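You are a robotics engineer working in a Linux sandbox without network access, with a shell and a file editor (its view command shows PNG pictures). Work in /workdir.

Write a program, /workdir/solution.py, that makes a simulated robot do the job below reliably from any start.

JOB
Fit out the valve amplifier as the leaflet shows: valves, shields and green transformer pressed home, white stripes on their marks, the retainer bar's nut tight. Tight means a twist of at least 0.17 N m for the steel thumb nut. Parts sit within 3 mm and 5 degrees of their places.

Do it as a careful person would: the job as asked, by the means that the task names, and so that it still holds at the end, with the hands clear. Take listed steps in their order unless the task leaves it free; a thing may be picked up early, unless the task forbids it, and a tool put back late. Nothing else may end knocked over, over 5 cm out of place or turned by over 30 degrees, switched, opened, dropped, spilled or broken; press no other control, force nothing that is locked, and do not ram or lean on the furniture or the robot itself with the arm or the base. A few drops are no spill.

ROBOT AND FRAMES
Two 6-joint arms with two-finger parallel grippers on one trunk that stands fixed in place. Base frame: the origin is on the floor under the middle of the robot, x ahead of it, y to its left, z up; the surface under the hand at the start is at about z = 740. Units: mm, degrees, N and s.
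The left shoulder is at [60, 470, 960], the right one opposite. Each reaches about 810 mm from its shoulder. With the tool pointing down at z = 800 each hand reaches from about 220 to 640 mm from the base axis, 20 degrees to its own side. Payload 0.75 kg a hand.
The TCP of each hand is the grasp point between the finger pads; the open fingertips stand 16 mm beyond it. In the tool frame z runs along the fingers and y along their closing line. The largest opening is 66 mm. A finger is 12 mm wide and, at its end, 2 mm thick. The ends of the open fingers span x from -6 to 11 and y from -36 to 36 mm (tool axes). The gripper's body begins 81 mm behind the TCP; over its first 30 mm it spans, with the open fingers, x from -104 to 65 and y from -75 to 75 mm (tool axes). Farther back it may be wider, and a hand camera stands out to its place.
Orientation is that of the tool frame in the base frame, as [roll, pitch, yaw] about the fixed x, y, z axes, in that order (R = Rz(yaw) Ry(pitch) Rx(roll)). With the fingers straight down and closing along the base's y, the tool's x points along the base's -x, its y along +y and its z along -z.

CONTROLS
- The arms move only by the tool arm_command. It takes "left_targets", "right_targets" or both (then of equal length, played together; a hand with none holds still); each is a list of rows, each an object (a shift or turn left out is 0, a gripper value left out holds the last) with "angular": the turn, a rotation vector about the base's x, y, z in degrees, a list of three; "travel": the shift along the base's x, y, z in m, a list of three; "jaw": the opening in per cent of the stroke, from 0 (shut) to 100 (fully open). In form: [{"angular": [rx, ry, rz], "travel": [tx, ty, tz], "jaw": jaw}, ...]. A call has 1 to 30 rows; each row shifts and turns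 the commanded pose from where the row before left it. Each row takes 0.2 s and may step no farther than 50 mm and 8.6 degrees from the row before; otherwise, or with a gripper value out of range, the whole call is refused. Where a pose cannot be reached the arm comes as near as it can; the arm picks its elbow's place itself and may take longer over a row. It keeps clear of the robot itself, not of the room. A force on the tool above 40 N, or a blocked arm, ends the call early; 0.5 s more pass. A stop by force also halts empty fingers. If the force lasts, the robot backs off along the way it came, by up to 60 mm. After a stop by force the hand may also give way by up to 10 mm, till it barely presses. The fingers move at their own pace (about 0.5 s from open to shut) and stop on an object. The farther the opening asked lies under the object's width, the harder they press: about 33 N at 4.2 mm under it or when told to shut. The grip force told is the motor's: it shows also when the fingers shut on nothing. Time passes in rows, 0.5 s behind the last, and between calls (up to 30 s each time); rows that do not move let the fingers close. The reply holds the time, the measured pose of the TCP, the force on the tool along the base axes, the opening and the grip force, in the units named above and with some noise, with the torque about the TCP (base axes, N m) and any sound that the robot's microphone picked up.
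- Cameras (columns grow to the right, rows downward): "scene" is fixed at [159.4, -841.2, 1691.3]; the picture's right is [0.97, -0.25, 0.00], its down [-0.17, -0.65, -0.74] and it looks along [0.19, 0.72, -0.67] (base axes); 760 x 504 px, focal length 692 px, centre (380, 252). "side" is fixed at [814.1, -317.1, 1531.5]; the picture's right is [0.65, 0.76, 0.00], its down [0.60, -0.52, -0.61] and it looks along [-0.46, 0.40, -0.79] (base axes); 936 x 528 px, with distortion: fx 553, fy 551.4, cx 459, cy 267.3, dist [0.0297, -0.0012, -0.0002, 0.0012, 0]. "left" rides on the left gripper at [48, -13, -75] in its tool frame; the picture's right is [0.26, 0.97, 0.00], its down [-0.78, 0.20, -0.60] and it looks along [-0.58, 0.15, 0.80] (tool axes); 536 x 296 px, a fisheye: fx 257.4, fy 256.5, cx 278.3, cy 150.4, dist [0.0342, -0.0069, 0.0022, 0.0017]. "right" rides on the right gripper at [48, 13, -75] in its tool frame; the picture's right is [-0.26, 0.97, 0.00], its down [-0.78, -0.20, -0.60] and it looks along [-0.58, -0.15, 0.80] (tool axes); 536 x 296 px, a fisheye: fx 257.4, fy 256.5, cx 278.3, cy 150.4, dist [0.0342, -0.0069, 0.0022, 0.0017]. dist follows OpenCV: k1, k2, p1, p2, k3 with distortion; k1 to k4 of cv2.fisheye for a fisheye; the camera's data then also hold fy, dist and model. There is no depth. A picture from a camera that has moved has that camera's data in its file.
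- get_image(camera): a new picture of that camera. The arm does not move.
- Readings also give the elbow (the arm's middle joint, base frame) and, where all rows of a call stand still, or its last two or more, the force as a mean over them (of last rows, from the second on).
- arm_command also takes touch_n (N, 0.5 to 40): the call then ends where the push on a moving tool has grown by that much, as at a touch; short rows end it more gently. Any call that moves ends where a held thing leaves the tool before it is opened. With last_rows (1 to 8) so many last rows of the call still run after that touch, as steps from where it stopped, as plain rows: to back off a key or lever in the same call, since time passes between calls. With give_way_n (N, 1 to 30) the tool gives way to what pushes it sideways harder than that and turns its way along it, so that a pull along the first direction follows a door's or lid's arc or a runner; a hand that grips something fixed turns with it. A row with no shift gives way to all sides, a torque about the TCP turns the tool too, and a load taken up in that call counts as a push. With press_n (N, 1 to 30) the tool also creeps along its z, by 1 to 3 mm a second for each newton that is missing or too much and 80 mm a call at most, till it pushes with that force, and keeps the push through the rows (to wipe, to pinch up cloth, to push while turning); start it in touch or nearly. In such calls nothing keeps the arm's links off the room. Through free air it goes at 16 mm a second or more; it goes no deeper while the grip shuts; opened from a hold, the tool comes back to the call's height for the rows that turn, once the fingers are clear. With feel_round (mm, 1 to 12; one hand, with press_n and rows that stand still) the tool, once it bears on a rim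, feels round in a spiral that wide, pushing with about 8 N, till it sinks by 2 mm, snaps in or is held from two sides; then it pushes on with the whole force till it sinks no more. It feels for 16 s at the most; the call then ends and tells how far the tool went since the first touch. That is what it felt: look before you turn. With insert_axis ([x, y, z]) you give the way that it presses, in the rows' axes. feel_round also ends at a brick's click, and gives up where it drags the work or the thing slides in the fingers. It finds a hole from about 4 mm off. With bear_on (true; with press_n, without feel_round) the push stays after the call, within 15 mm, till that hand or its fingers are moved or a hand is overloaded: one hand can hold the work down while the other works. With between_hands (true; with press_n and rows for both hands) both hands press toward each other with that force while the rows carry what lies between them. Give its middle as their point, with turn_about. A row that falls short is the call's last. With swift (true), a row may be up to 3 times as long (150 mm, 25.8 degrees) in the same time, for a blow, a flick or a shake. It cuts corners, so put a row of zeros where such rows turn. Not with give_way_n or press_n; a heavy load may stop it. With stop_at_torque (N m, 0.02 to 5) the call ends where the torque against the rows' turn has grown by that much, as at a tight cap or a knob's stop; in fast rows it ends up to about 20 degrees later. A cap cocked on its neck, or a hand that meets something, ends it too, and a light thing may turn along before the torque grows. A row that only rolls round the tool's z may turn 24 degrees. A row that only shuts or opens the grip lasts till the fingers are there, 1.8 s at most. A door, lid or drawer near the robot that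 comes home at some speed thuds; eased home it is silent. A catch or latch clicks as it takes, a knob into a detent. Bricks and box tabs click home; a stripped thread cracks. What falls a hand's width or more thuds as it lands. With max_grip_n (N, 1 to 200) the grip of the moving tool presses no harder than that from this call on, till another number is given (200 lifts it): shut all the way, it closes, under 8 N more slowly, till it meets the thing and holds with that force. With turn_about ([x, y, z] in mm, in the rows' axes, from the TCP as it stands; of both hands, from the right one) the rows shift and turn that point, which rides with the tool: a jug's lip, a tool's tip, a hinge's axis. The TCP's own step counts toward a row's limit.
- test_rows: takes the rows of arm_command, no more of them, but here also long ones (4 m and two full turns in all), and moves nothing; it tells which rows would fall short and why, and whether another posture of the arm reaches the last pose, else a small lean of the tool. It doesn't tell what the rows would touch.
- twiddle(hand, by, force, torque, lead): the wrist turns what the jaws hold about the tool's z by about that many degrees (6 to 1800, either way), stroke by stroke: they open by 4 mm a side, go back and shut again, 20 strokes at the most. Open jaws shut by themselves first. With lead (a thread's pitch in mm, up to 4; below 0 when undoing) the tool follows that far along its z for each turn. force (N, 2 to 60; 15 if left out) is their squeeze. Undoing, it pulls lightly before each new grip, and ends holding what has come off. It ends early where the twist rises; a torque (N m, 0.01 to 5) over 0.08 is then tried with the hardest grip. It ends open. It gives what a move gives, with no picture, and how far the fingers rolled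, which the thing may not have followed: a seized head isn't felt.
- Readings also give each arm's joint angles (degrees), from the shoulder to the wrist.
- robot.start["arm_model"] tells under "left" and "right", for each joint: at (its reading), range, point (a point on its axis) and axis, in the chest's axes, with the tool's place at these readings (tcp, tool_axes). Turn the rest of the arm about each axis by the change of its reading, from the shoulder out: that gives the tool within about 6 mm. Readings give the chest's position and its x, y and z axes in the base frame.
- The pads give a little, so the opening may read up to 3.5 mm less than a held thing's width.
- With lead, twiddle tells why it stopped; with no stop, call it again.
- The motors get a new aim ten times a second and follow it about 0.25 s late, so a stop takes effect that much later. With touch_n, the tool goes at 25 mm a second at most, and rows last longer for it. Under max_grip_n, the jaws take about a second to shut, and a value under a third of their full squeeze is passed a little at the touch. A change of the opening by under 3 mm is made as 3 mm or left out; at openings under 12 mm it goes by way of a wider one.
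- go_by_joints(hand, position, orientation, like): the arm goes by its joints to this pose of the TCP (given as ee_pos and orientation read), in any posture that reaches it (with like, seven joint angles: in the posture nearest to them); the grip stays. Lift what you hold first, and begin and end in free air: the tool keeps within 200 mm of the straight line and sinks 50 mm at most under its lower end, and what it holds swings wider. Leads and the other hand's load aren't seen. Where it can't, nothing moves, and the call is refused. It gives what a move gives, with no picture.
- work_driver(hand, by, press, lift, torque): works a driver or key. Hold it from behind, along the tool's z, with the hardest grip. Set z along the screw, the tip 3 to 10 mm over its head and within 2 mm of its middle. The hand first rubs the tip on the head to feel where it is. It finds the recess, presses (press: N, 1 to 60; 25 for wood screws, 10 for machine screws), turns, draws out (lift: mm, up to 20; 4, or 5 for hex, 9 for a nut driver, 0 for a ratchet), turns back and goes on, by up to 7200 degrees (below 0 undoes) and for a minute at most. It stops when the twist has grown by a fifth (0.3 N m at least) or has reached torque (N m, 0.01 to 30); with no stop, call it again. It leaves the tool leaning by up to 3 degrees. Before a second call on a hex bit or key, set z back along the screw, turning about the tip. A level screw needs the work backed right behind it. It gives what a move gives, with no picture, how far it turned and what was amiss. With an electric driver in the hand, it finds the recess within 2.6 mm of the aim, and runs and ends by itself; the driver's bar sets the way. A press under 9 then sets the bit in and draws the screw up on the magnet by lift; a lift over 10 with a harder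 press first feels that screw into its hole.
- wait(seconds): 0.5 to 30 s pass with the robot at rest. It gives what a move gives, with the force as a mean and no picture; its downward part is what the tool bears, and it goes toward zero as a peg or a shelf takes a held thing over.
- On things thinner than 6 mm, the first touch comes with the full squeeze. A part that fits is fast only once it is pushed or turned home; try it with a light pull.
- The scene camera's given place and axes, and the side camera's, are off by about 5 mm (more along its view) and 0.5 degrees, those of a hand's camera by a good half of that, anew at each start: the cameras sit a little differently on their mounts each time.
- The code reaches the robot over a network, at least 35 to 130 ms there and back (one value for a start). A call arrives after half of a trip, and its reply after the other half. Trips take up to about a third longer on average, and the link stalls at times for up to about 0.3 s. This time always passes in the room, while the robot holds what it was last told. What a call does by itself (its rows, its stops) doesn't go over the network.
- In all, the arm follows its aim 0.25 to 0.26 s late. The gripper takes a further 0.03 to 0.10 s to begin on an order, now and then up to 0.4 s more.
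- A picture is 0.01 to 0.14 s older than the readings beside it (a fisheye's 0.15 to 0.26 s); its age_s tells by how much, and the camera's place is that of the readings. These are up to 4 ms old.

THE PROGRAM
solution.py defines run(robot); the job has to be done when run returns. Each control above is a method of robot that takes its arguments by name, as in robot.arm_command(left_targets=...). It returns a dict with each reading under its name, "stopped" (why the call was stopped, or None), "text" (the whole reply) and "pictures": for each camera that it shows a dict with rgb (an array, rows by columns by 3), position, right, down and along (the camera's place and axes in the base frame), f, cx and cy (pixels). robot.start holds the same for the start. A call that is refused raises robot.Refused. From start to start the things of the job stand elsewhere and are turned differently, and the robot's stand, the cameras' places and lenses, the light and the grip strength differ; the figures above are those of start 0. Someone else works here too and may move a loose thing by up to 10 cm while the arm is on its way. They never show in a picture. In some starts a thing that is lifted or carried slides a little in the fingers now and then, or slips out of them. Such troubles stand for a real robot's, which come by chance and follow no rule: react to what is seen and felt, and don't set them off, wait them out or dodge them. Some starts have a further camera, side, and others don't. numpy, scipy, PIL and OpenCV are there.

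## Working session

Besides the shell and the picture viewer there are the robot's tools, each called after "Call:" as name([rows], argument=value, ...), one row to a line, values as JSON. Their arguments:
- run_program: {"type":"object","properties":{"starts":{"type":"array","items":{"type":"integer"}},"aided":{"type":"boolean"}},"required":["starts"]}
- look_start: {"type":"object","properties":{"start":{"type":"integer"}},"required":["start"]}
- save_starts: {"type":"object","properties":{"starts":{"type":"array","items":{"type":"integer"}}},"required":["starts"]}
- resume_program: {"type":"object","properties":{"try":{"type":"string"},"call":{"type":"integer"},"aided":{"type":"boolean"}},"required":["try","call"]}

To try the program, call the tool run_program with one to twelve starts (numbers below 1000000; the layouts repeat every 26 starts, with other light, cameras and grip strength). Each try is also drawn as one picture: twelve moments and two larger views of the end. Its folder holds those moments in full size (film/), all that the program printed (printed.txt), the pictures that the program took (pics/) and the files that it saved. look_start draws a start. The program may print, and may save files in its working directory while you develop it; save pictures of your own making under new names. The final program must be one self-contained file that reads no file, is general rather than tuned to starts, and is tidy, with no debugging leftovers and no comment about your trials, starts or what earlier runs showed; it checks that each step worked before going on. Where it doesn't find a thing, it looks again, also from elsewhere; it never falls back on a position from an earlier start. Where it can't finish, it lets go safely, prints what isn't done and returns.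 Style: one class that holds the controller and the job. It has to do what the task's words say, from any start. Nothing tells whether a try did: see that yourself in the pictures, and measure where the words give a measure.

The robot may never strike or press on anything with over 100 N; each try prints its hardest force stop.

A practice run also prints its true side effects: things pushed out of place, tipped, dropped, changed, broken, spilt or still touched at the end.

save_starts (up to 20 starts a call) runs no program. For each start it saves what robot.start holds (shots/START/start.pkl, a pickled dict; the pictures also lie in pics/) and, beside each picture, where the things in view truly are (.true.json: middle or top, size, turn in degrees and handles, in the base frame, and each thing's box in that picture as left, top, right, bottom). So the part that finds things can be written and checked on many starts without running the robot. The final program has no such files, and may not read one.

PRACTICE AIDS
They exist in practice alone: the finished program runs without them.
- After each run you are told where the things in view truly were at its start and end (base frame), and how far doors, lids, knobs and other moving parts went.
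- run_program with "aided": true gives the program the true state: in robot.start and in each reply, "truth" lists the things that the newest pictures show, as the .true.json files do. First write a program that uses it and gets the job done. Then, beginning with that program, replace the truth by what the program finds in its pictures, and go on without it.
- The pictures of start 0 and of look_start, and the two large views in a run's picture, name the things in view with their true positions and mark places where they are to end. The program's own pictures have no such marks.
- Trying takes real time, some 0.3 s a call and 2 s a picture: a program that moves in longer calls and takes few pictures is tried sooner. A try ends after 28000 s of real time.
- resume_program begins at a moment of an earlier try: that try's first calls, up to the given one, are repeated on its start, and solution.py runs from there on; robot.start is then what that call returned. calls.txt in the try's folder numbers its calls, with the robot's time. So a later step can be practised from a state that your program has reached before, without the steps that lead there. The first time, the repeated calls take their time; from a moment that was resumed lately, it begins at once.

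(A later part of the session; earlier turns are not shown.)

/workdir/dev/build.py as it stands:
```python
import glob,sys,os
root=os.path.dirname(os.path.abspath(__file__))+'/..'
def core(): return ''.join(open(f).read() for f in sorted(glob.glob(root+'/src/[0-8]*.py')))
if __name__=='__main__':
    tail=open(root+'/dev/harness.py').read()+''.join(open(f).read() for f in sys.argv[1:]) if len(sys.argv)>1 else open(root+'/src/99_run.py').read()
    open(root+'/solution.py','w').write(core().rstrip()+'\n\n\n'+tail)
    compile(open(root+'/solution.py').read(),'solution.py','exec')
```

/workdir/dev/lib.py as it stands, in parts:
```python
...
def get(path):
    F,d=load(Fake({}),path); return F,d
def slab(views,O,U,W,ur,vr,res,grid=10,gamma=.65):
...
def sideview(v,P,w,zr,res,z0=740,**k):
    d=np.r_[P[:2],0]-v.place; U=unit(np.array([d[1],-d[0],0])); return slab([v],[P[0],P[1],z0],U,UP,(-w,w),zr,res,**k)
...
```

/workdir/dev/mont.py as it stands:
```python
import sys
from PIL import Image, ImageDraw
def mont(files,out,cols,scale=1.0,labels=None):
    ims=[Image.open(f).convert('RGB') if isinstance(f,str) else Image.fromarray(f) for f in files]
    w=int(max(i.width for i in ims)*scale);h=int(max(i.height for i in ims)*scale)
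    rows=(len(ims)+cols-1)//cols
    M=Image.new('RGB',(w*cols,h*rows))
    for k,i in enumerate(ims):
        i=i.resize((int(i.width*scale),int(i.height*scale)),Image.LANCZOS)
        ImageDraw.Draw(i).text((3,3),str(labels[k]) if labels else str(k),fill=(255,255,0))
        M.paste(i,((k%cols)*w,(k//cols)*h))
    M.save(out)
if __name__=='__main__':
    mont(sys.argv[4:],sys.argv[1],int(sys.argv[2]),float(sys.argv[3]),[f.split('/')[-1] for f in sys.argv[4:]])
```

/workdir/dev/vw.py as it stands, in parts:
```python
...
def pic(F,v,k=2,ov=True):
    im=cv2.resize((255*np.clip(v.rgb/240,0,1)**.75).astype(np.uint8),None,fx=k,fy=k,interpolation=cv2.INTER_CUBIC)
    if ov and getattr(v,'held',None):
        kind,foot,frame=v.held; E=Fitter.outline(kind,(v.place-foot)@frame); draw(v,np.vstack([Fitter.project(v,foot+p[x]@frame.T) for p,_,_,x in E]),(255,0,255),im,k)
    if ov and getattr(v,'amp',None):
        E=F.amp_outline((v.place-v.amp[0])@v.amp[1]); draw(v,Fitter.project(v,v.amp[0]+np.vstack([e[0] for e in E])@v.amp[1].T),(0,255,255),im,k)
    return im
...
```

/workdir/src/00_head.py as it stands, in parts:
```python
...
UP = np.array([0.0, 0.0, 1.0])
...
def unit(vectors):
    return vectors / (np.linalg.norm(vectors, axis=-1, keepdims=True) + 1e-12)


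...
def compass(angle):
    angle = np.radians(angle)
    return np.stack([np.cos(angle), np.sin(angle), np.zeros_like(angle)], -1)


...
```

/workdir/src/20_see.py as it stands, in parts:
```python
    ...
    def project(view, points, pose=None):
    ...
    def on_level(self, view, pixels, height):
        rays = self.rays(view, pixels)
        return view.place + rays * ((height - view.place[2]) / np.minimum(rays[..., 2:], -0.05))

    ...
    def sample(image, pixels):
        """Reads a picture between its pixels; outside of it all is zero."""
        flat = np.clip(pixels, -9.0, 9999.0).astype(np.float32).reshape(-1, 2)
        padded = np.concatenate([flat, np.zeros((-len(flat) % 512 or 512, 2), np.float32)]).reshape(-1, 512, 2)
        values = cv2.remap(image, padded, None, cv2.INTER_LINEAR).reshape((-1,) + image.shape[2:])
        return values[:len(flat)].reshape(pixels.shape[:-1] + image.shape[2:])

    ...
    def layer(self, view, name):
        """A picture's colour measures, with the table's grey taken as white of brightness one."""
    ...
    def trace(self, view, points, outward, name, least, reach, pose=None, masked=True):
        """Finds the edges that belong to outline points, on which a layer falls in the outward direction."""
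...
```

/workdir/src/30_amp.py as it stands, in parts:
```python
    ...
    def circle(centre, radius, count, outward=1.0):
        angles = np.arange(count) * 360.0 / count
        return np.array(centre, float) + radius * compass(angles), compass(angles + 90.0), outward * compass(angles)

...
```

```bash
cd /workdir; cat runs/037_start0/printed.txt | cut -c1-190
```

```text
  #67 read_stripe(0) True dir -157.9
  #67 read_stripe(0) False dir 2.1
  #67 read_stripe(0) True dir -125.6
dump m0 call 67 t 91.0
  #67 next_move(0) ==== large (0.0, 41.0): large at [617.,-157.,739.] right merit 10.5 lean 25 head 40 h 59 aside [324.,16.,740.] t 91
  #70 confirm(0) v0 score 1.13 moved [-0.,0.7,1.] z 740.4 tilt [-0.3,-0.2]
  #77 confirm(0) v1 score 1.09 moved [0.1,0.5,-2.3] z 738.2 tilt [-0.1,-0.]
  #77 read_stripe(0) False dir 2.1
  #79 settle(2) MISS [0.9,1.3,0.7]
  #82 inspect(1) v2 share 0.76/0.76 change [0.,-0.5,0.8,0.3,0.] gap 31.5
  #84 inspect(1) v3 share 0.69/0.69 change [-0.1,-0.3,1.,0.2,0.1] gap 31.5
  #89 touch_down(4) [1.1,2.2,11.6]
dump m1 call 92 t 156.0
  #92 next_move(0) ==== large (0.0, 41.0): large at [605.,-69.,740.] right merit 9.2 lean 40 head 62 h 44 aside [274.,166.,740.] t 156
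  #95 confirm(0) v0 score 0.95 moved [-0.3,0.9,-0.3] z 739.8 tilt [0.,0.]
  #104 confirm(0) v1 score 0.94 moved [-0.3,0.1,0.6] z 740.3 tilt [-0.2,-0.3]
  #104 read_stripe(0) True dir -124.8
  #110 inspect(1) v2 share 0.87/0.82 change [0.2,-1.2,1.4,-0.3,-0.1] gap 31.5
  #112 inspect(1) v3 share 0.82/0.82 change [0.2,-0.2,1.1,-0.3,-0.1] gap 31.5
  #116 touch_down(3) [-0.1,4.1,14.7]
dump m2 call 119 t 205.0
  #119 next_move(0) ==== large (0.0, 41.0): large at [325.,19.,740.] left merit 10.5 lean 25 head -90 h 59 aside None t 205
  #124 confirm(0) v0 score 0.91 moved [1.7,0.2,0.5] z 740.1 tilt [0.,0.]
  #132 confirm(0) v1 score 1.00 moved [0.1,0.,0.] z 740.2 tilt [-0.3,-0.]
  #132 read_stripe(0) False dir 7.3
  #135 inspect(1) v2 share 0.83/0.61 change [-0.2,-0.9,0.,0.8,0.1] gap 31.5
  #137 inspect(1) v3 share 0.63/0.36 change [-0.2,-0.9,0.,0.7,0.1] gap 31.5
  #137 sight_again(0) share 0.93 n 117 off [-0.2,0.3,0.3] [0.3,-0.2,0.2] | true-est (tool x,y,z) [-0.4,-0.4,-0.5] tilt 0 est [-0.5,-0.2]
  #139 inspect(1) v4 share 0.54/0.54 change [-0.2,-0.5,-0.1,0.7,0.1] gap 31.5
  #139 sight_again(0) share 0.88 n 192 off [0.1,0.2,-0.1] [0.1,-0.2,0.1] | true-est (tool x,y,z) [-0.7,-0.5,-0.8] tilt 1 est [0.1,0.2]
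  #143 aim_over(3) [0.1,0.2,1.3]
  #145 touch_down(2) [-0.4,1.2,-4.]
  #147 touch_down(2) [0.6,-0.7,2.7]
  #148 inspect(1) v5 share 0.63/0.63 change [0.,-0.5,-0.2,0.4,0.] gap 31.5
  #148 read_stripe(0) False dir 26.5
  #149 swivel(1) 46.0  turn -104.4 off [1.8,-1.5,0.4] Tz -0.12
  #152 swivel(1) -56.0 free turn -160.2 off [-0.7,-1.6,-4.2] Tz 0.09
  #156 swivel(1) 44.0  turn -60.4 off [0.3,-0.2,0.] Tz -0.04
  #157 inspect(1) v6 share 0.66/0.65 change [0.,0.1,0.9,-0.1,0.] gap 31.2
  #157 read_stripe(0) False dir 116.5
  #160 swivel(1) -80.0 free turn -140.6 off [0.9,0.5,1.8] Tz 0.19
  #167 swivel(1) 84.9  turn 24.4 off [0.2,0.3,0.8] Tz -0.12
  #168 inspect(1) v7 share 0.68/0.68 change [-0.1,0.2,-1.,-0.5,0.] gap 31.5
  #168 read_stripe(0) True dir -165.4
  #169 swivel(1) -17.7  turn 0.1 off [0.5,-0.2,-0.4] Tz -0.01
  #170 inspect(1) v8 share 0.71/0.71 change [0.,-0.3,-0.2,0.1,-0.1] gap 31.5
  #170 read_stripe(0) True dir 178.0
  #171 swivel(1) -17.8  turn -16.9 off [0.2,0.1,0.5] Tz 0.06
  #172 inspect(1) v9 share 0.62/0.62 change [0.,-0.6,-0.1,-0.3,0.] gap 31.5
  #172 read_stripe(0) True dir 159.7
  #173 swivel(1) -17.5  turn -34.4 off [-0.7,-0.3,0.5] Tz 0.08
  #174 inspect(1) v10 share 0.73/0.73 change [0.1,-0.3,0.7,-0.2,-0.1] gap 31.5
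  #174 read_stripe(0) True dir 143.5
  #175 swivel(1) -18.5  turn -52.0 off [0.4,-0.5,1.4] Tz 0.16
  #176 inspect(1) v11 share 0.68/0.68 change [0.,-1.,0.1,-0.1,0.1] gap 31.5
  #176 read_stripe(0) True dir 123.7
  #177 swivel(1) -14.0  turn -67.5 off [-0.2,-0.3,0.9] Tz 0.16
  #180 swivel(1) 14.7 free turn -53.0 off [-0.8,2.8,-8.] Tz -0.14
  #183 swivel(1) -2.7  turn -70.2 off [0.3,0.4,0.5] Tz 0.08
  #184 inspect(1) v12 share 0.63/0.70 change [-0.,-0.5,1.,-0.1,0.] gap 31.2
  #184 read_stripe(0) True dir 106.5
  #185 swivel(1) 70.5  turn -0.1 off [-0.6,-0.5,-0.2] Tz -0.06
  #186 inspect(1) v13 share 0.74/0.57 change [-0.1,-0.5,1.6,1.,0.1] gap 31.2
  #186 read_stripe(0) True dir 177.1
  #189 touch_down(3) [1.6,-0.6,0.6]
   HEARD 193 ['heard: snap']
  #194 press(5) True [1.1,0.9,-3.]
dump m3 call 197 t 320.6
  #197 next_move(0) ==== small (26.0, -41.0): small at [600.,-16.,741.] right merit 8.7 lean 45 head 58 h 43 aside None t 321
  #202 confirm(0) v0 score 1.19 moved [-0.4,1.9,-0.9] z 740.2 tilt [-0.1,-0.]
  #207 settle(1) MISS [1.6,-0.3,1.9]
  #208 confirm(0) v1 score 1.30 moved [-0.7,-0.7,1.] z 741.2 tilt [0.,0.]
  #212 inspect(1) v2 share 0.78/0.77 change [-0.,0.1,-0.6,-0.5,0.] gap 19.2
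  #214 inspect(1) v3 share 0.85/0.85 change [0.,0.1,-0.3,0.4,-0.] gap 19.2
  #214 sight_again(0) share 0.93 n 148 off [-1.8,0.4,-0.6] [0.2,0.2,0.1] | true-est (tool x,y,z) [-1.1,0.2,-0.5] tilt 11 est [-2.7,10.6]
  #216 inspect(1) v4 share 0.56/0.56 change [-0.,-0.,-0.2,0.2,0.] gap 19.2
  #216 sight_again(0) share 0.79 n 234 off [-1.4,0.7,-0.3] [0.2,-0.5,0.4] | true-est (tool x,y,z) [-0.8,-0.3,-2.] tilt 1 est [-0.1,0.9]
  #221 aim_over(4) [-0.4,0.4,1.9]
  #224 touch_down(3) [-1.1,0.3,0.4]
  #226 touch_down(2) [0.8,0.7,3.1]
   HEARD 230 ['heard: snap']
  #231 press(5) True [0.6,-0.6,-1.2]
dump m4 call 234 t 384.3
  #234 next_move(0) ==== small (-26.0, -41.0): small at [557.,-210.,739.] right merit 8.9 lean 30 head -268 h 43 aside None t 384
  #237 confirm(0) v0 score 0.91 moved [-0.8,1.,0.6] z 739.7 tilt [-0.2,0.1]
  #243 confirm(0) v1 score 1.06 moved [0.7,-0.1,-0.] z 739.7 tilt [-0.4,0.2]
  #247 inspect(1) v2 share 0.84/0.84 change [-0.,-1.6,0.2,-0.1,0.] gap 19.5
  #249 inspect(1) v3 share 0.79/0.70 change [0.,-0.7,0.3,-0.1,0.] gap 19.5
  #249 sight_again(0) share 0.89 n 58 off [0.3,1.,0.1] [0.2,-0.3,0.1] | true-est (tool x,y,z) [1.2,1.1,-2.3] tilt 2 est [0.1,0.1]
  #251 inspect(1) v4 share 0.84/0.84 change [-0.,-0.5,-0.3,-0.1,-0.] gap 19.5
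  #251 sight_again(0) share 0.91 n 98 off [0.,0.9,0.3] [0.5,-0.2,0.2] | true-est (tool x,y,z) [1.,0.,-1.] tilt 1 est [-0.4,0.]
  #254 aim_over(2) [0.4,0.2,2.2]
  #257 touch_down(3) [-0.3,-0.9,0.2]
  #259 touch_down(2) [0.2,2.2,2.8]
   HEARD 263 ['heard: snap']
  #264 press(5) True [-0.5,-1.8,-1.1]
dump m5 call 267 t 442.3
  #267 next_move(0) ==== small (-78.0, -41.0): small at [267.,-26.,740.] left merit 10.5 lean 15 head -120 h 43 aside None t 442
  #272 confirm(0) v0 score 1.16 moved [-0.6,0.3,0.9] z 741.1 tilt [0.1,0.1]
  #276 settle(1) MISS [0.9,-1.3,1.7]
  #277 confirm(0) v1 score 1.29 moved [-0.1,0.2,0.] z 741.2 tilt [0.2,0.1]
  #281 inspect(1) v2 share 0.91/0.74 change [-0.,-1.,-0.5,0.1,-0.] gap 19.5
  #283 inspect(1) v3 share 0.74/0.50 change [-0.,-1.1,-0.8,-0.2,-0.] gap 19.5
  #283 sight_again(0) share 0.96 n 71 off [-0.5,0.3,-0.2] [0.2,0.4,0.1] | true-est (tool x,y,z) [-0.7,-0.2,-0.9] tilt 0 est [-0.3,-0.4]
  #285 inspect(1) v4 share 0.62/0.75 change [-0.,-0.5,-1.1,-0.,-0.] gap 19.5
  #285 sight_again(0) share 0.91 n 127 off [-0.4,0.4,-0.4] [0.1,0.4,0.1] | true-est (tool x,y,z) [-0.8,-0.2,-0.7] tilt 1 est [0.1,0.]
  #290 aim_over(4) [0.9,-0.3,3.6]
  #292 touch_down(2) [-0.2,0.2,0.]
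  #294 touch_down(2) [0.9,-1.2,2.6]
   HEARD 298 ['heard: snap']
  #299 press(5) True [-0.3,0.5,-1.]
dump m6 call 302 t 497.3
  #302 next_move(0) ==== green (80.0, -41.0): green at [388.,-164.,749.] right merit 10.5 lean 15 head 90 h 54 aside None t 497
  #307 confirm(0) v0 score 1.24 moved [-0.,4.,-5.2] z 744.2 tilt [-0.1,0.1]
  #313 confirm(0) v1 score 1.22 moved [1.6,1.9,-0.3] z 743.9 tilt [-0.8,-0.]
  #313 read_stripe(0) True dir -160.4
  #318 inspect(1) v2 share 0.18/0.62 change [-0.1,-0.5,-0.,-0.9,0.] gap 32.0 SLIP [2.7,-0.2,-5.7]
  #320 inspect(1) v3 share 0.74/0.71 change [0.1,-0.2,-1.4,0.7,-0.2] gap 31.8
  #320 sight_again(0) share 0.93 n 129 off [0.1,0.4,-0.8] [0.,-0.1,0.1] | true-est (tool x,y,z) [-1.4,0.9,1.4] tilt 1 est [0.3,0.5]
  #322 inspect(1) v4 share 0.71/0.66 change [0.1,-0.4,-0.5,1.5,-0.1] gap 31.8
  #322 sight_again(0) share 0.91 n 171 off [0.2,0.4,-0.8] [0.1,-0.2,0.2] | true-est (tool x,y,z) [-0.4,0.7,1.] tilt 1 est [0.1,1.]
  #328 aim_over(4) [0.7,1.9,5.5]
  #330 touch_down(2) [-0.8,-1.3,-4.4]
  #333 touch_down(3) [0.9,2.4,0.4]
  #334 inspect(1) v5 share 0.65/0.57 change [0.,-0.4,-1.,0.7,-0.1] gap 31.5
  #334 read_stripe(0) True dir 172.3
  #335 swivel(1) 37.5  turn 32.6 off [-1.4,3.3,0.6] Tz -0.05
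  #336 inspect(1) v6 share 0.32/0.69 change [-0.3,-1.6,-1.3,0.5,0.1] gap 31.5 SLIP [1.6,-1.,-0.3]
  #336 read_stripe(0) True dir -161.9
  #337 swivel(1) 30.0  turn 51.0 off [-0.8,1.6,1.3] Tz -0.09
  #338 swivel(1) 20.5  turn 71.9 off [-0.,1.2,1.2] Tz -0.14
  #339 inspect(1) v7 share 0.57/0.60 change [0.1,-1.,-0.6,-0.7,-0.1] gap 31.5
  #339 read_stripe(0) True dir -100.1
  #342 swivel(1) -16.0 free turn 67.4 off [-0.9,-3.6,-14.6] Tz 0.05
  #345 swivel(1) 26.0  turn 108.7 off [-0.9,-1.5,-0.3] Tz -0.14
  #348 swivel(1) -30.8 free turn 77.9 off [-0.9,-1.,-1.7] Tz -0.07
  #350 swivel(1) 18.8  turn 127.6 off [-0.8,-0.4,1.1] Tz -0.19
  #351 inspect(1) v8 share 0.37/0.58 change [-0.1,-1.4,0.8,-0.6,0.] gap 31.5 SLIP [3.2,-1.5,-3.4]
  #351 read_stripe(0) True dir -43.2
  #352 swivel(1) -14.0  turn 126.0 off [1.6,-0.6,2.7] Tz 0.16
  #353 swivel(1) -126.0  turn 0.6 off [2.9,-1.8,3.6] Tz 0.15
  #354 inspect(1) v9 share 0.56/0.81 change [-0.2,1.7,-1.9,-0.8,0.1] gap 31.5 SLIP [3.1,1.4,0.7]
  #354 read_stripe(0) True dir 174.5
  #355 swivel(1) 2.5  turn -0.4 off [1.4,-0.1,1.5] Tz -0.05
  #356 inspect(1) v10 share 0.84/0.81 change [-0.2,0.2,0.2,-0.6,0.2] gap 31.5
  #356 read_stripe(0) True dir 175.9
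  #358 touch_down(2) [1.4,-0.3,2.7]
   HEARD 363 ['heard: snap']
   HEARD 364 ['heard: pop']
  #364 press(6) True [-1.2,-0.9,0.5]
dump m7 call 367 t 589.9
  #367 next_move(0) ==== large (74.0, 41.0): large at [274.,170.,743.] right merit 9.0 lean 35 head 54 h 59 aside None t 590
  #370 confirm(0) v0 score 0.99 moved [1.1,-1.3,-1.5] z 741.2 tilt [-0.,-0.4]
  #377 confirm(0) v1 score 0.88 moved [-0.,1.,-0.7] z 740.5 tilt [0.2,-0.8]
  #377 read_stripe(0) True dir -150.4
  #381 inspect(1) v2 share 0.62/0.68 change [0.2,-0.9,0.7,0.2,-0.1] gap 31.5
  #383 inspect(1) v3 share 0.68/0.63 change [0.1,-0.7,0.8,-0.6,-0.1] gap 31.5
  #383 sight_again(0) share 0.92 n 76 off [0.,0.9,-0.6] [0.1,-0.,0.2] | true-est (tool x,y,z) [-0.6,-0.5,1.] tilt 12 est [-11.2,1.9]
  #385 inspect(1) v4 share 0.57/0.62 change [-0.1,-1.,1.7,-0.2,0.] gap 31.5
  #385 sight_again(0) share 0.88 n 101 off [-0.1,1.3,-0.9] [0.2,0.1,0.3] | true-est (tool x,y,z) [-0.3,-0.1,-1.5] tilt 1 est [-0.4,0.3]
  #391 aim_over(5) [0.6,0.6,2.]
  #393 touch_down(2) [-1.2,-1.2,-3.6]
  #395 touch_down(2) [1.,1.3,2.8]
  #396 inspect(1) v5 share 0.45/0.51 change [0.1,-1.,0.8,-0.3,-0.1] gap 31.5
  #396 read_stripe(0) False dir -130.5
  #397 swivel(1) 42.0  turn 94.5 off [-0.1,1.7,0.2] Tz -0.17
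  #400 swivel(1) -19.8 free turn 74.7 off [-2.4,-0.4,-8.5] Tz 0.15
  #403 swivel(1) 7.8  turn 102.4 off [-0.2,0.2,2.5] Tz -0.16
  #404 inspect(1) v6 share 0.45/0.50 change [0.,-1.7,-0.2,0.8,-0.1] gap 31.5
  #404 read_stripe(0) True dir -77.7
  #405 swivel(1) -86.0  turn 19.0 off [1.9,-1.6,0.2] Tz 0.21
  #408 swivel(1) 31.0 free turn 50.0 off [0.3,-0.1,-4.2] Tz 0.07
  #409 settle(1) MISS [-1.1,-0.6,-1.5]
  #411 swivel(1) -19.0  turn -0.2 off [0.7,0.6,2.5] Tz 0.08
  #412 inspect(1) v7 share 0.56/0.56 change [-0.1,-0.3,1.1,-1.,-0.] gap 31.2
  #412 read_stripe(0) True dir 172.6
  #413 swivel(1) 4.5  turn 0.1 off [1.2,-0.4,1.4] Tz -0.01
  #414 inspect(1) v8 share 0.52/0.50 change [-0.1,-0.4,1.3,-1.,-0.] gap 31.2
  #414 read_stripe(0) True dir 177.8
  #416 touch_down(2) [1.5,-0.1,2.6]
   HEARD 421 ['heard: snap']
  #422 press(6) True [0.7,-0.8,-0.5]
dump m8 call 425 t 671.0
  #425 next_move(0) ==== shield (26.0, -41.0): shield at [338.,199.,740.] left merit 8.9 lean 15 head -110 h 45 aside None t 671
  #430 confirm(0) v0 score 1.06 moved [-1.,-1.,-2.4] z 737.2 tilt [-0.3,-0.9]
  #436 confirm(0) v1 score 1.04 moved [0.5,1.4,1.7] z 738.9 tilt [-0.5,-1.3]
  #437 settle(1) MISS [-0.8,1.,-0.9]
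  #440 inspect(1) v2 share 0.87/0.87 change [0.1,-0.7,0.7,-0.5,0.2] gap 27.8
  #442 inspect(1) v3 share 0.89/0.87 change [-0.1,-0.1,0.5,-0.5,0.1] gap 27.8
  #442 sight_again(0) share 0.60 n 36 off [0.3,0.3,-0.2] [-0.4,0.1,-0.1] | true-est (tool x,y,z) [-2.2,0.6,1.2] tilt 1 est [0.3,-0.1]
  #444 inspect(1) v4 share 0.91/0.91 change [-0.1,-0.3,0.3,-0.9,0.1] gap 27.8
  #444 sight_again(0) share 0.63 n 74 off [0.1,0.2,-0.4] [-0.1,-0.,-0.1] | true-est (tool x,y,z) [-2.2,0.5,1.4] tilt 1 est [-0.2,0.6]
  #449 aim_over(4) [0.3,-0.1,3.3]
  #450 touch_down(1) [-2.,1.2,0.1]
  #452 touch_down(2) [-0.4,0.2,-5.9]
  #458 touch_down(3) [1.7,-1.4,7.8]
  #461 seek(3) True [-0.1,0.2,-6.4]
  #462 touch_down(1) [0.4,-0.6,-0.8]
   HEARD 465 ['heard: snap']
  #466 press(4) True [-0.1,-0.7,-4.4]
dump m9 call 469 t 738.1
  #469 next_move(0) ==== shield (-26.0, -41.0): shield at [321.,137.,739.] left merit 9.3 lean 15 head -67 h 32 aside None t 738
  #472 confirm(0) v0 score 0.78 moved [1.9,-2.8,-3.9] z 735.4 tilt [-0.,0.1]
  #478 confirm(0) v1 score 0.83 moved [-1.,2.7,2.7] z 738.1 tilt [-0.1,-0.8]
  #483 inspect(1) v2 share 0.85/0.87 change [0.1,-0.7,1.1,0.3,0.1] gap 27.8
  #485 inspect(1) v3 share 0.75/0.74 change [0.,-0.6,0.9,0.1,0.2] gap 27.8
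  #485 sight_again(0) share 0.67 n 26 off [-0.4,1.,0.] [-0.1,-0.2,0.3] | true-est (tool x,y,z) [-3.3,-0.3,0.5] tilt 1 est [-0.1,0.3]
  #487 inspect(1) v4 share 0.85/0.85 change [-0.,-0.7,0.9,-0.1,0.3] gap 27.8
  #487 sight_again(0) share 0.76 n 66 off [-0.5,0.5,-0.3] [-0.1,-0.3,0.1] | true-est (tool x,y,z) [-2.7,-1.2,0.6] tilt 1 est [0.,0.5]
  #493 aim_over(5) [0.7,-0.7,6.5]
  #496 touch_down(3) [-1.4,-0.1,-2.7]
   HEARD 497 ['heard: pop']
  #497 touch_down(1) [-0.7,1.,-5.3]
   HEARD 498 ['heard: snap']
  #502 touch_down(3) [0.3,-0.4,-3.1]
  #502 touch_down(0) [0.3,-0.4,-1.1]
  #504 press(2) True [0.4,-0.7,-2.4]
dump m10 call 507 t 793.2
  #507 next_move(0) ==== shield (-78.0, -41.0): shield at [305.,83.,739.] left merit 9.4 lean 15 head 9 h 32 aside None t 793
  #510 confirm(0) v0 score 1.04 moved [1.8,1.1,-3.3] z 735.7 tilt [0.8,0.3]
  #516 confirm(0) v1 score 0.69 moved [0.,-0.1,-0.5] z 735.2 tilt [1.2,0.5]
  #520 inspect(1) v2 share 0.38/0.83 change [-0.,0.1,-0.5,1.4,-0.1] gap 27.8 SLIP [-0.7,0.4,-2.7]
  #522 inspect(1) v3 share 0.79/0.79 change [-0.1,-0.6,0.3,0.5,-0.1] gap 27.8
  #522 sight_again(0) share 0.63 n 26 off [0.1,0.2,-0.1] [0.,0.,0.2] | true-est (tool x,y,z) [-2.8,-0.6,1.] tilt 1 est [-0.1,-0.2]
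  #524 inspect(1) v4 share 0.77/0.77 change [-0.1,-0.6,0.2,0.7,-0.] gap 27.8
  #524 sight_again(0) share 0.60 n 35 off [0.2,0.4,0.4] [-0.2,-0.3,0.2] | true-est (tool x,y,z) [-2.9,-1.1,1.] tilt 1 est [0.3,-0.]
  #527 aim_over(2) [0.6,-1.5,6.9]
  #529 touch_down(2) [-1.3,0.4,0.1]
   HEARD 530 ['heard: pop']
  #530 touch_down(1) [-0.3,0.3,-4.7]
   HEARD 531 ['heard: snap']
   HEARD 534 ['heard: pop']
  #537 touch_down(3) [0.1,0.1,-1.7]
  #537 touch_down(0) [0.1,0.1,0.3]
  #539 press(2) True [-0.2,0.6,-1.2]
dump m11 call 542 t 843.8
  #542 next_move(0) ==== bar (37.0, 41.0): bar at [312.,-127.,750.] left merit 6.1 lean 30 head -80 h 10 aside None t 844
  #545 confirm(0) v0 score 0.12 moved [0.,0.,0.] z 749.9 tilt [-0.,-0.1]
Traceback (most recent call last):
  File "solution.py", line 1907, in run
    F.advance(kind, spot)
    ~~~~~~~~~^^^^^^^^^^^^
  File "solution.py", line 1662, in advance
    self.take(move)
    ~~~~~~~~~^^^^^^
  File "solution.py", line 1349, in take
    raise Trouble(f"a {NAMES[part.kind]} is not where it was")
<run_path>.Trouble: a retainer bar is not where it was
dump m12 call 545 t 848.7
```

View /workdir/runs/037_start0/film.png

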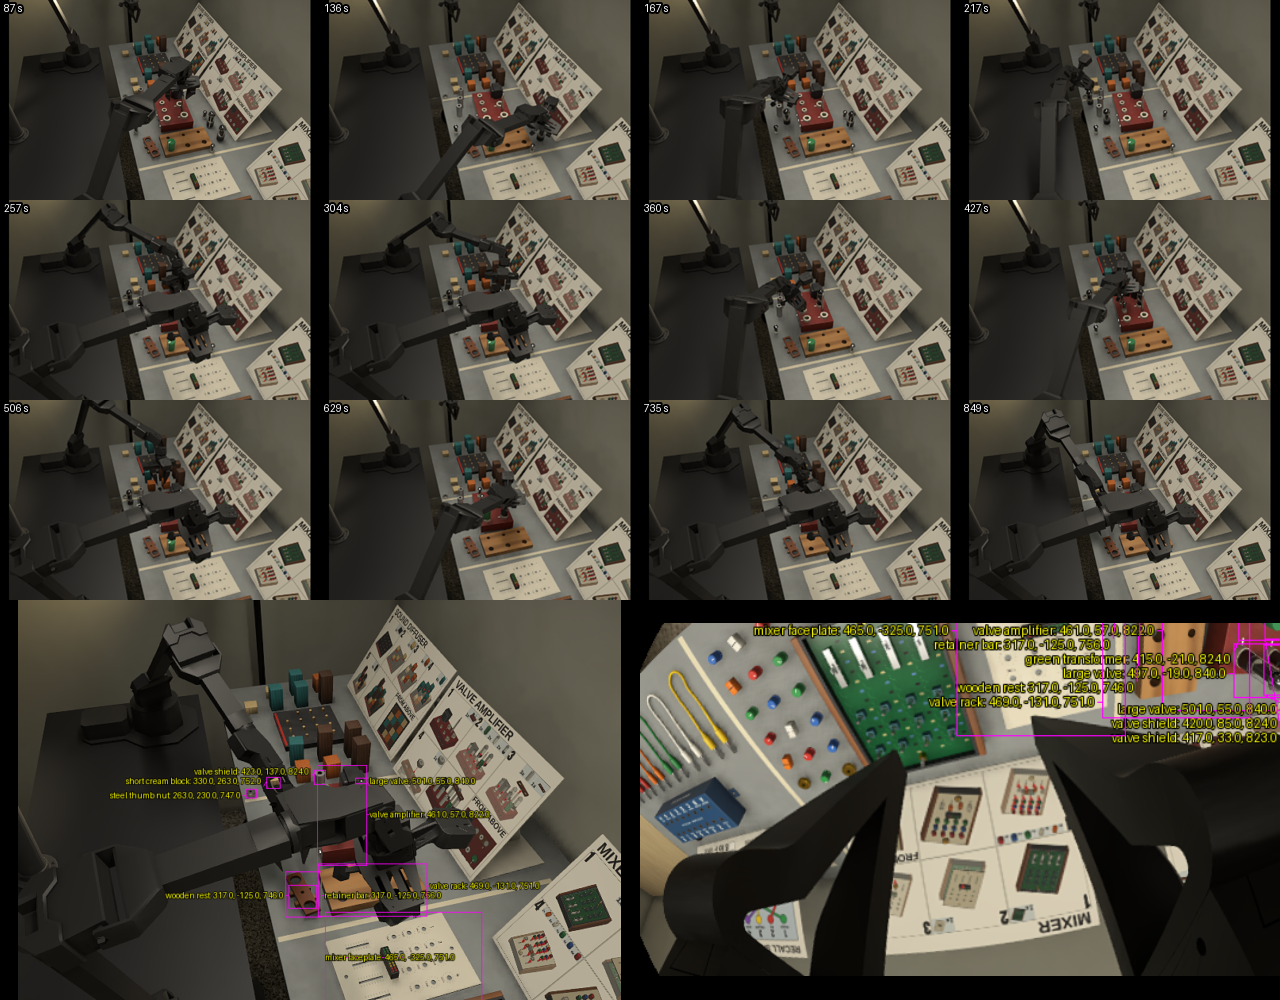

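```bash
cd /workdir/dev; cat vw.py; python3 vw.py 037*/m10 2 0 1 2 4
```

```text
from lib import *
def pic(F,v,k=2,ov=True):
    im=cv2.resize((255*np.clip(v.rgb/240,0,1)**.75).astype(np.uint8),None,fx=k,fy=k,interpolation=cv2.INTER_CUBIC)
    if ov and getattr(v,'held',None):
        kind,foot,frame=v.held; E=Fitter.outline(kind,(v.place-foot)@frame); draw(v,np.vstack([Fitter.project(v,foot+p[x]@frame.T) for p,_,_,x in E]),(255,0,255),im,k)
    if ov and getattr(v,'amp',None):
        E=F.amp_outline((v.place-v.amp[0])@v.amp[1]); draw(v,Fitter.project(v,v.amp[0]+np.vstack([e[0] for e in E])@v.amp[1].T),(0,255,255),im,k)
    return im
if __name__=='__main__':
    F,d=get(glob.glob('/workdir/runs/'+sys.argv[1]+'.pkl')[0]); V=d['views']; idx=[int(a) for a in sys.argv[3:]] or range(len(V))
    mont([pic(F,V[i]) for i in idx],'/tmp/m.png',int(sys.argv[2]),min(1,1.75/int(sys.argv[2])),list(idx))
```

View /tmp/m.png

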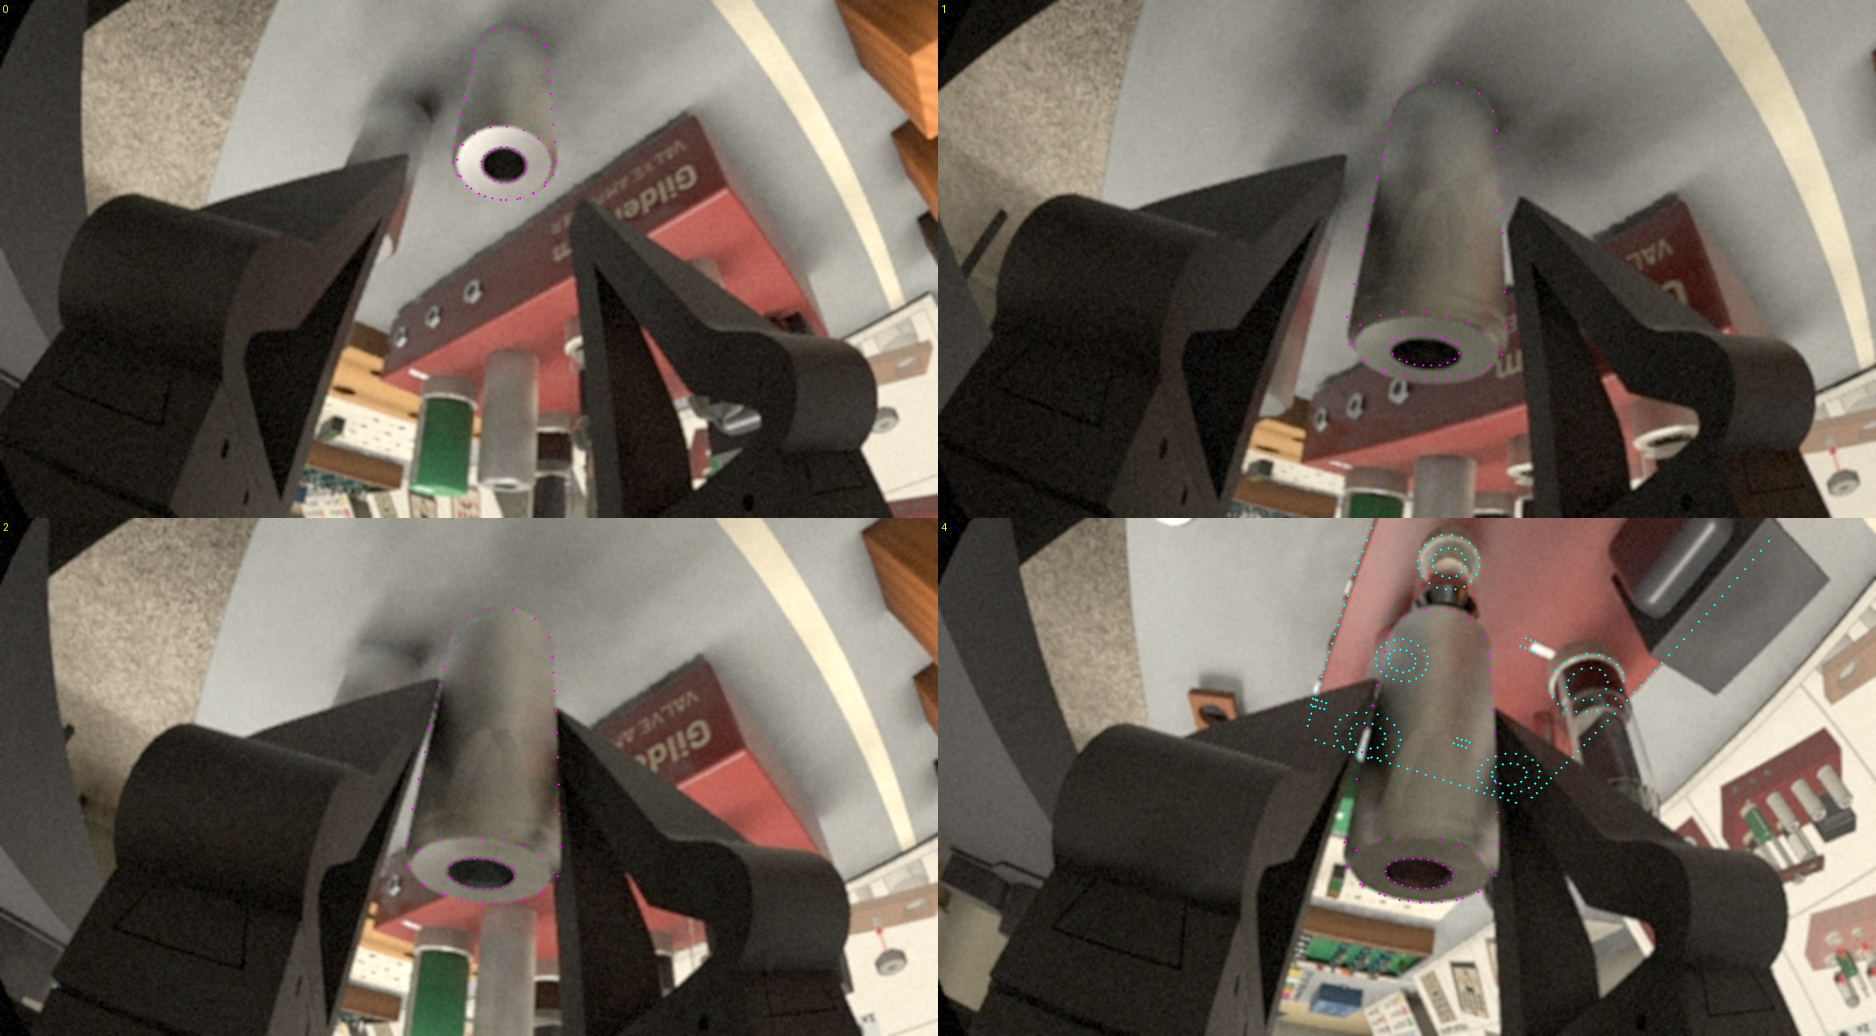

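```bash
cd /workdir/dev; cat > t13.py <<'EOF'
from lib import *
def radial(F,v,c,z,rs):
    a=np.arange(0,360,5.); P=c*(1,1,0)+rs[:,None,None]*compass(a)[None]+z*UP
    return F.sample(F.layer(v,'light'),F.project(v,P))
ims=[]
for m in ('m9','m10','m11'):
    F,d=get(f'/workdir/runs/037_start0/{m}.pkl'); V=d['views'][:2]; kind,foot,frame=V[1].held
    # hole centre per view by dark blob edge fit
    rays=[]
    for v in V:
        c=foot+66*frame[:,2]
        for it in range(4):
            pts,al,ac=F.circle(c,6.0,48); found,n,clear,_=F.trace(v,pts,(al,ac),'-light',0.05,6)
            Q=F.on_level(v,found[clear],c[2]); A=np.c_[2*Q[:,:2],np.ones(len(Q))]; s=np.linalg.lstsq(A,(Q[:,:2]**2).sum(1),rcond=None)[0]; c=np.array([s[0],s[1],c[2]]); r=np.sqrt(s[2]+s[0]**2+s[1]**2)
        rays.append((v.place,unit(c-v.place),r/np.linalg.norm(c-v.place)))
    M=sum(np.eye(3)-np.outer(d_,d_) for p,d_,_ in rays); b=sum((np.eye(3)-np.outer(d_,d_))@p for p,d_,_ in rays); X=np.linalg.solve(M,b)
    print(m,'top',X,'fit top',foot+66*frame[:,2],'hole r',[round(k*np.linalg.norm(X-p),2) for p,_,k in rays],'angle',np.degrees(np.arccos(rays[0][1]@rays[1][1])).round(1),'resid',[np.linalg.norm(np.cross(X-p,d_)).round(2) for p,d_,_ in rays])
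    for v in V:
        w=Record(**{**vars(v),'rgb':v.rgb.astype(np.float32)})
        ims.append(slab([w],X,np.array([1.,0,0]),np.array([0,1.,0]),(-20,20),(-20,20),.1,grid=0)); im=ims[-1]
        for r in (6,14): cv2.circle(im,(200,200),r*10,(255,0,255),1)
    v=V[1]; w=Record(**{**vars(v),'rgb':v.rgb.astype(np.float32)}); im=sideview(w,X,20,(-12,78),.225,z0=X[2]-66,grid=0); 
    for r in (-14,14): cv2.line(im,(int((20+r)/.225),0),(int((20+r)/.225),400),(255,0,255),1)
    ims.append(im)
mont(ims,'/tmp/m.png',3,1)
EOF
python3 t13.py
```

```text
m9 top [336.94 199.21 805.59] fit top [336.9  198.34 804.89] hole r [np.float64(5.65), np.float64(5.71)] angle 17.5 resid [np.float64(0.04), np.float64(0.04)]
m10 top [321.6  137.17 805.52] fit top [322.24 136.06 804.06] hole r [np.float64(5.66), np.float64(5.72)] angle 24.6 resid [np.float64(0.19), np.float64(0.19)]
m11 top [303.96  83.09 806.58] fit top [307.96  84.72 801.16] hole r [np.float64(5.59), np.float64(5.58)] angle 24.2 resid [np.float64(0.21), np.float64(0.21)]
```

View /tmp/m.png

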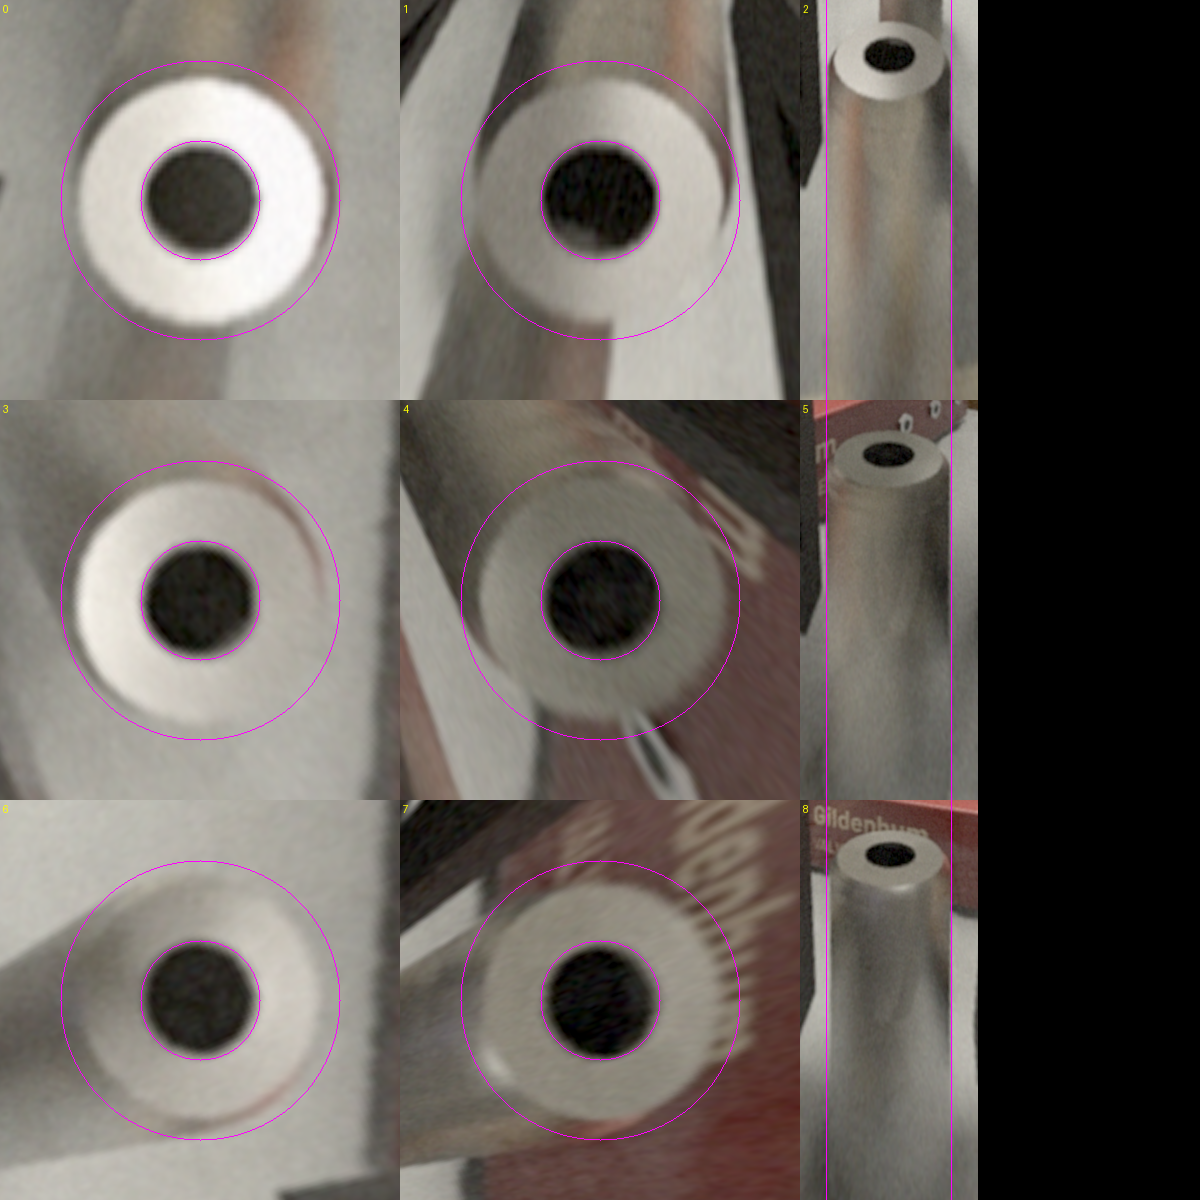

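```bash
cd /workdir/dev; python3 - <<'EOF'
from vw import *
F,d=get('/workdir/runs/037_start0/m7.pkl'); V=d['views']; ims=[pic(F,V[i]) for i in (0,1,2,6,10)]
F,d=get('/workdir/runs/037_start0/m12.pkl'); V=d['views']; ims+=[pic(F,V[0])]
mont(ims,'/tmp/m.png',2,.85)
EOF
```

```text
(no output)
```

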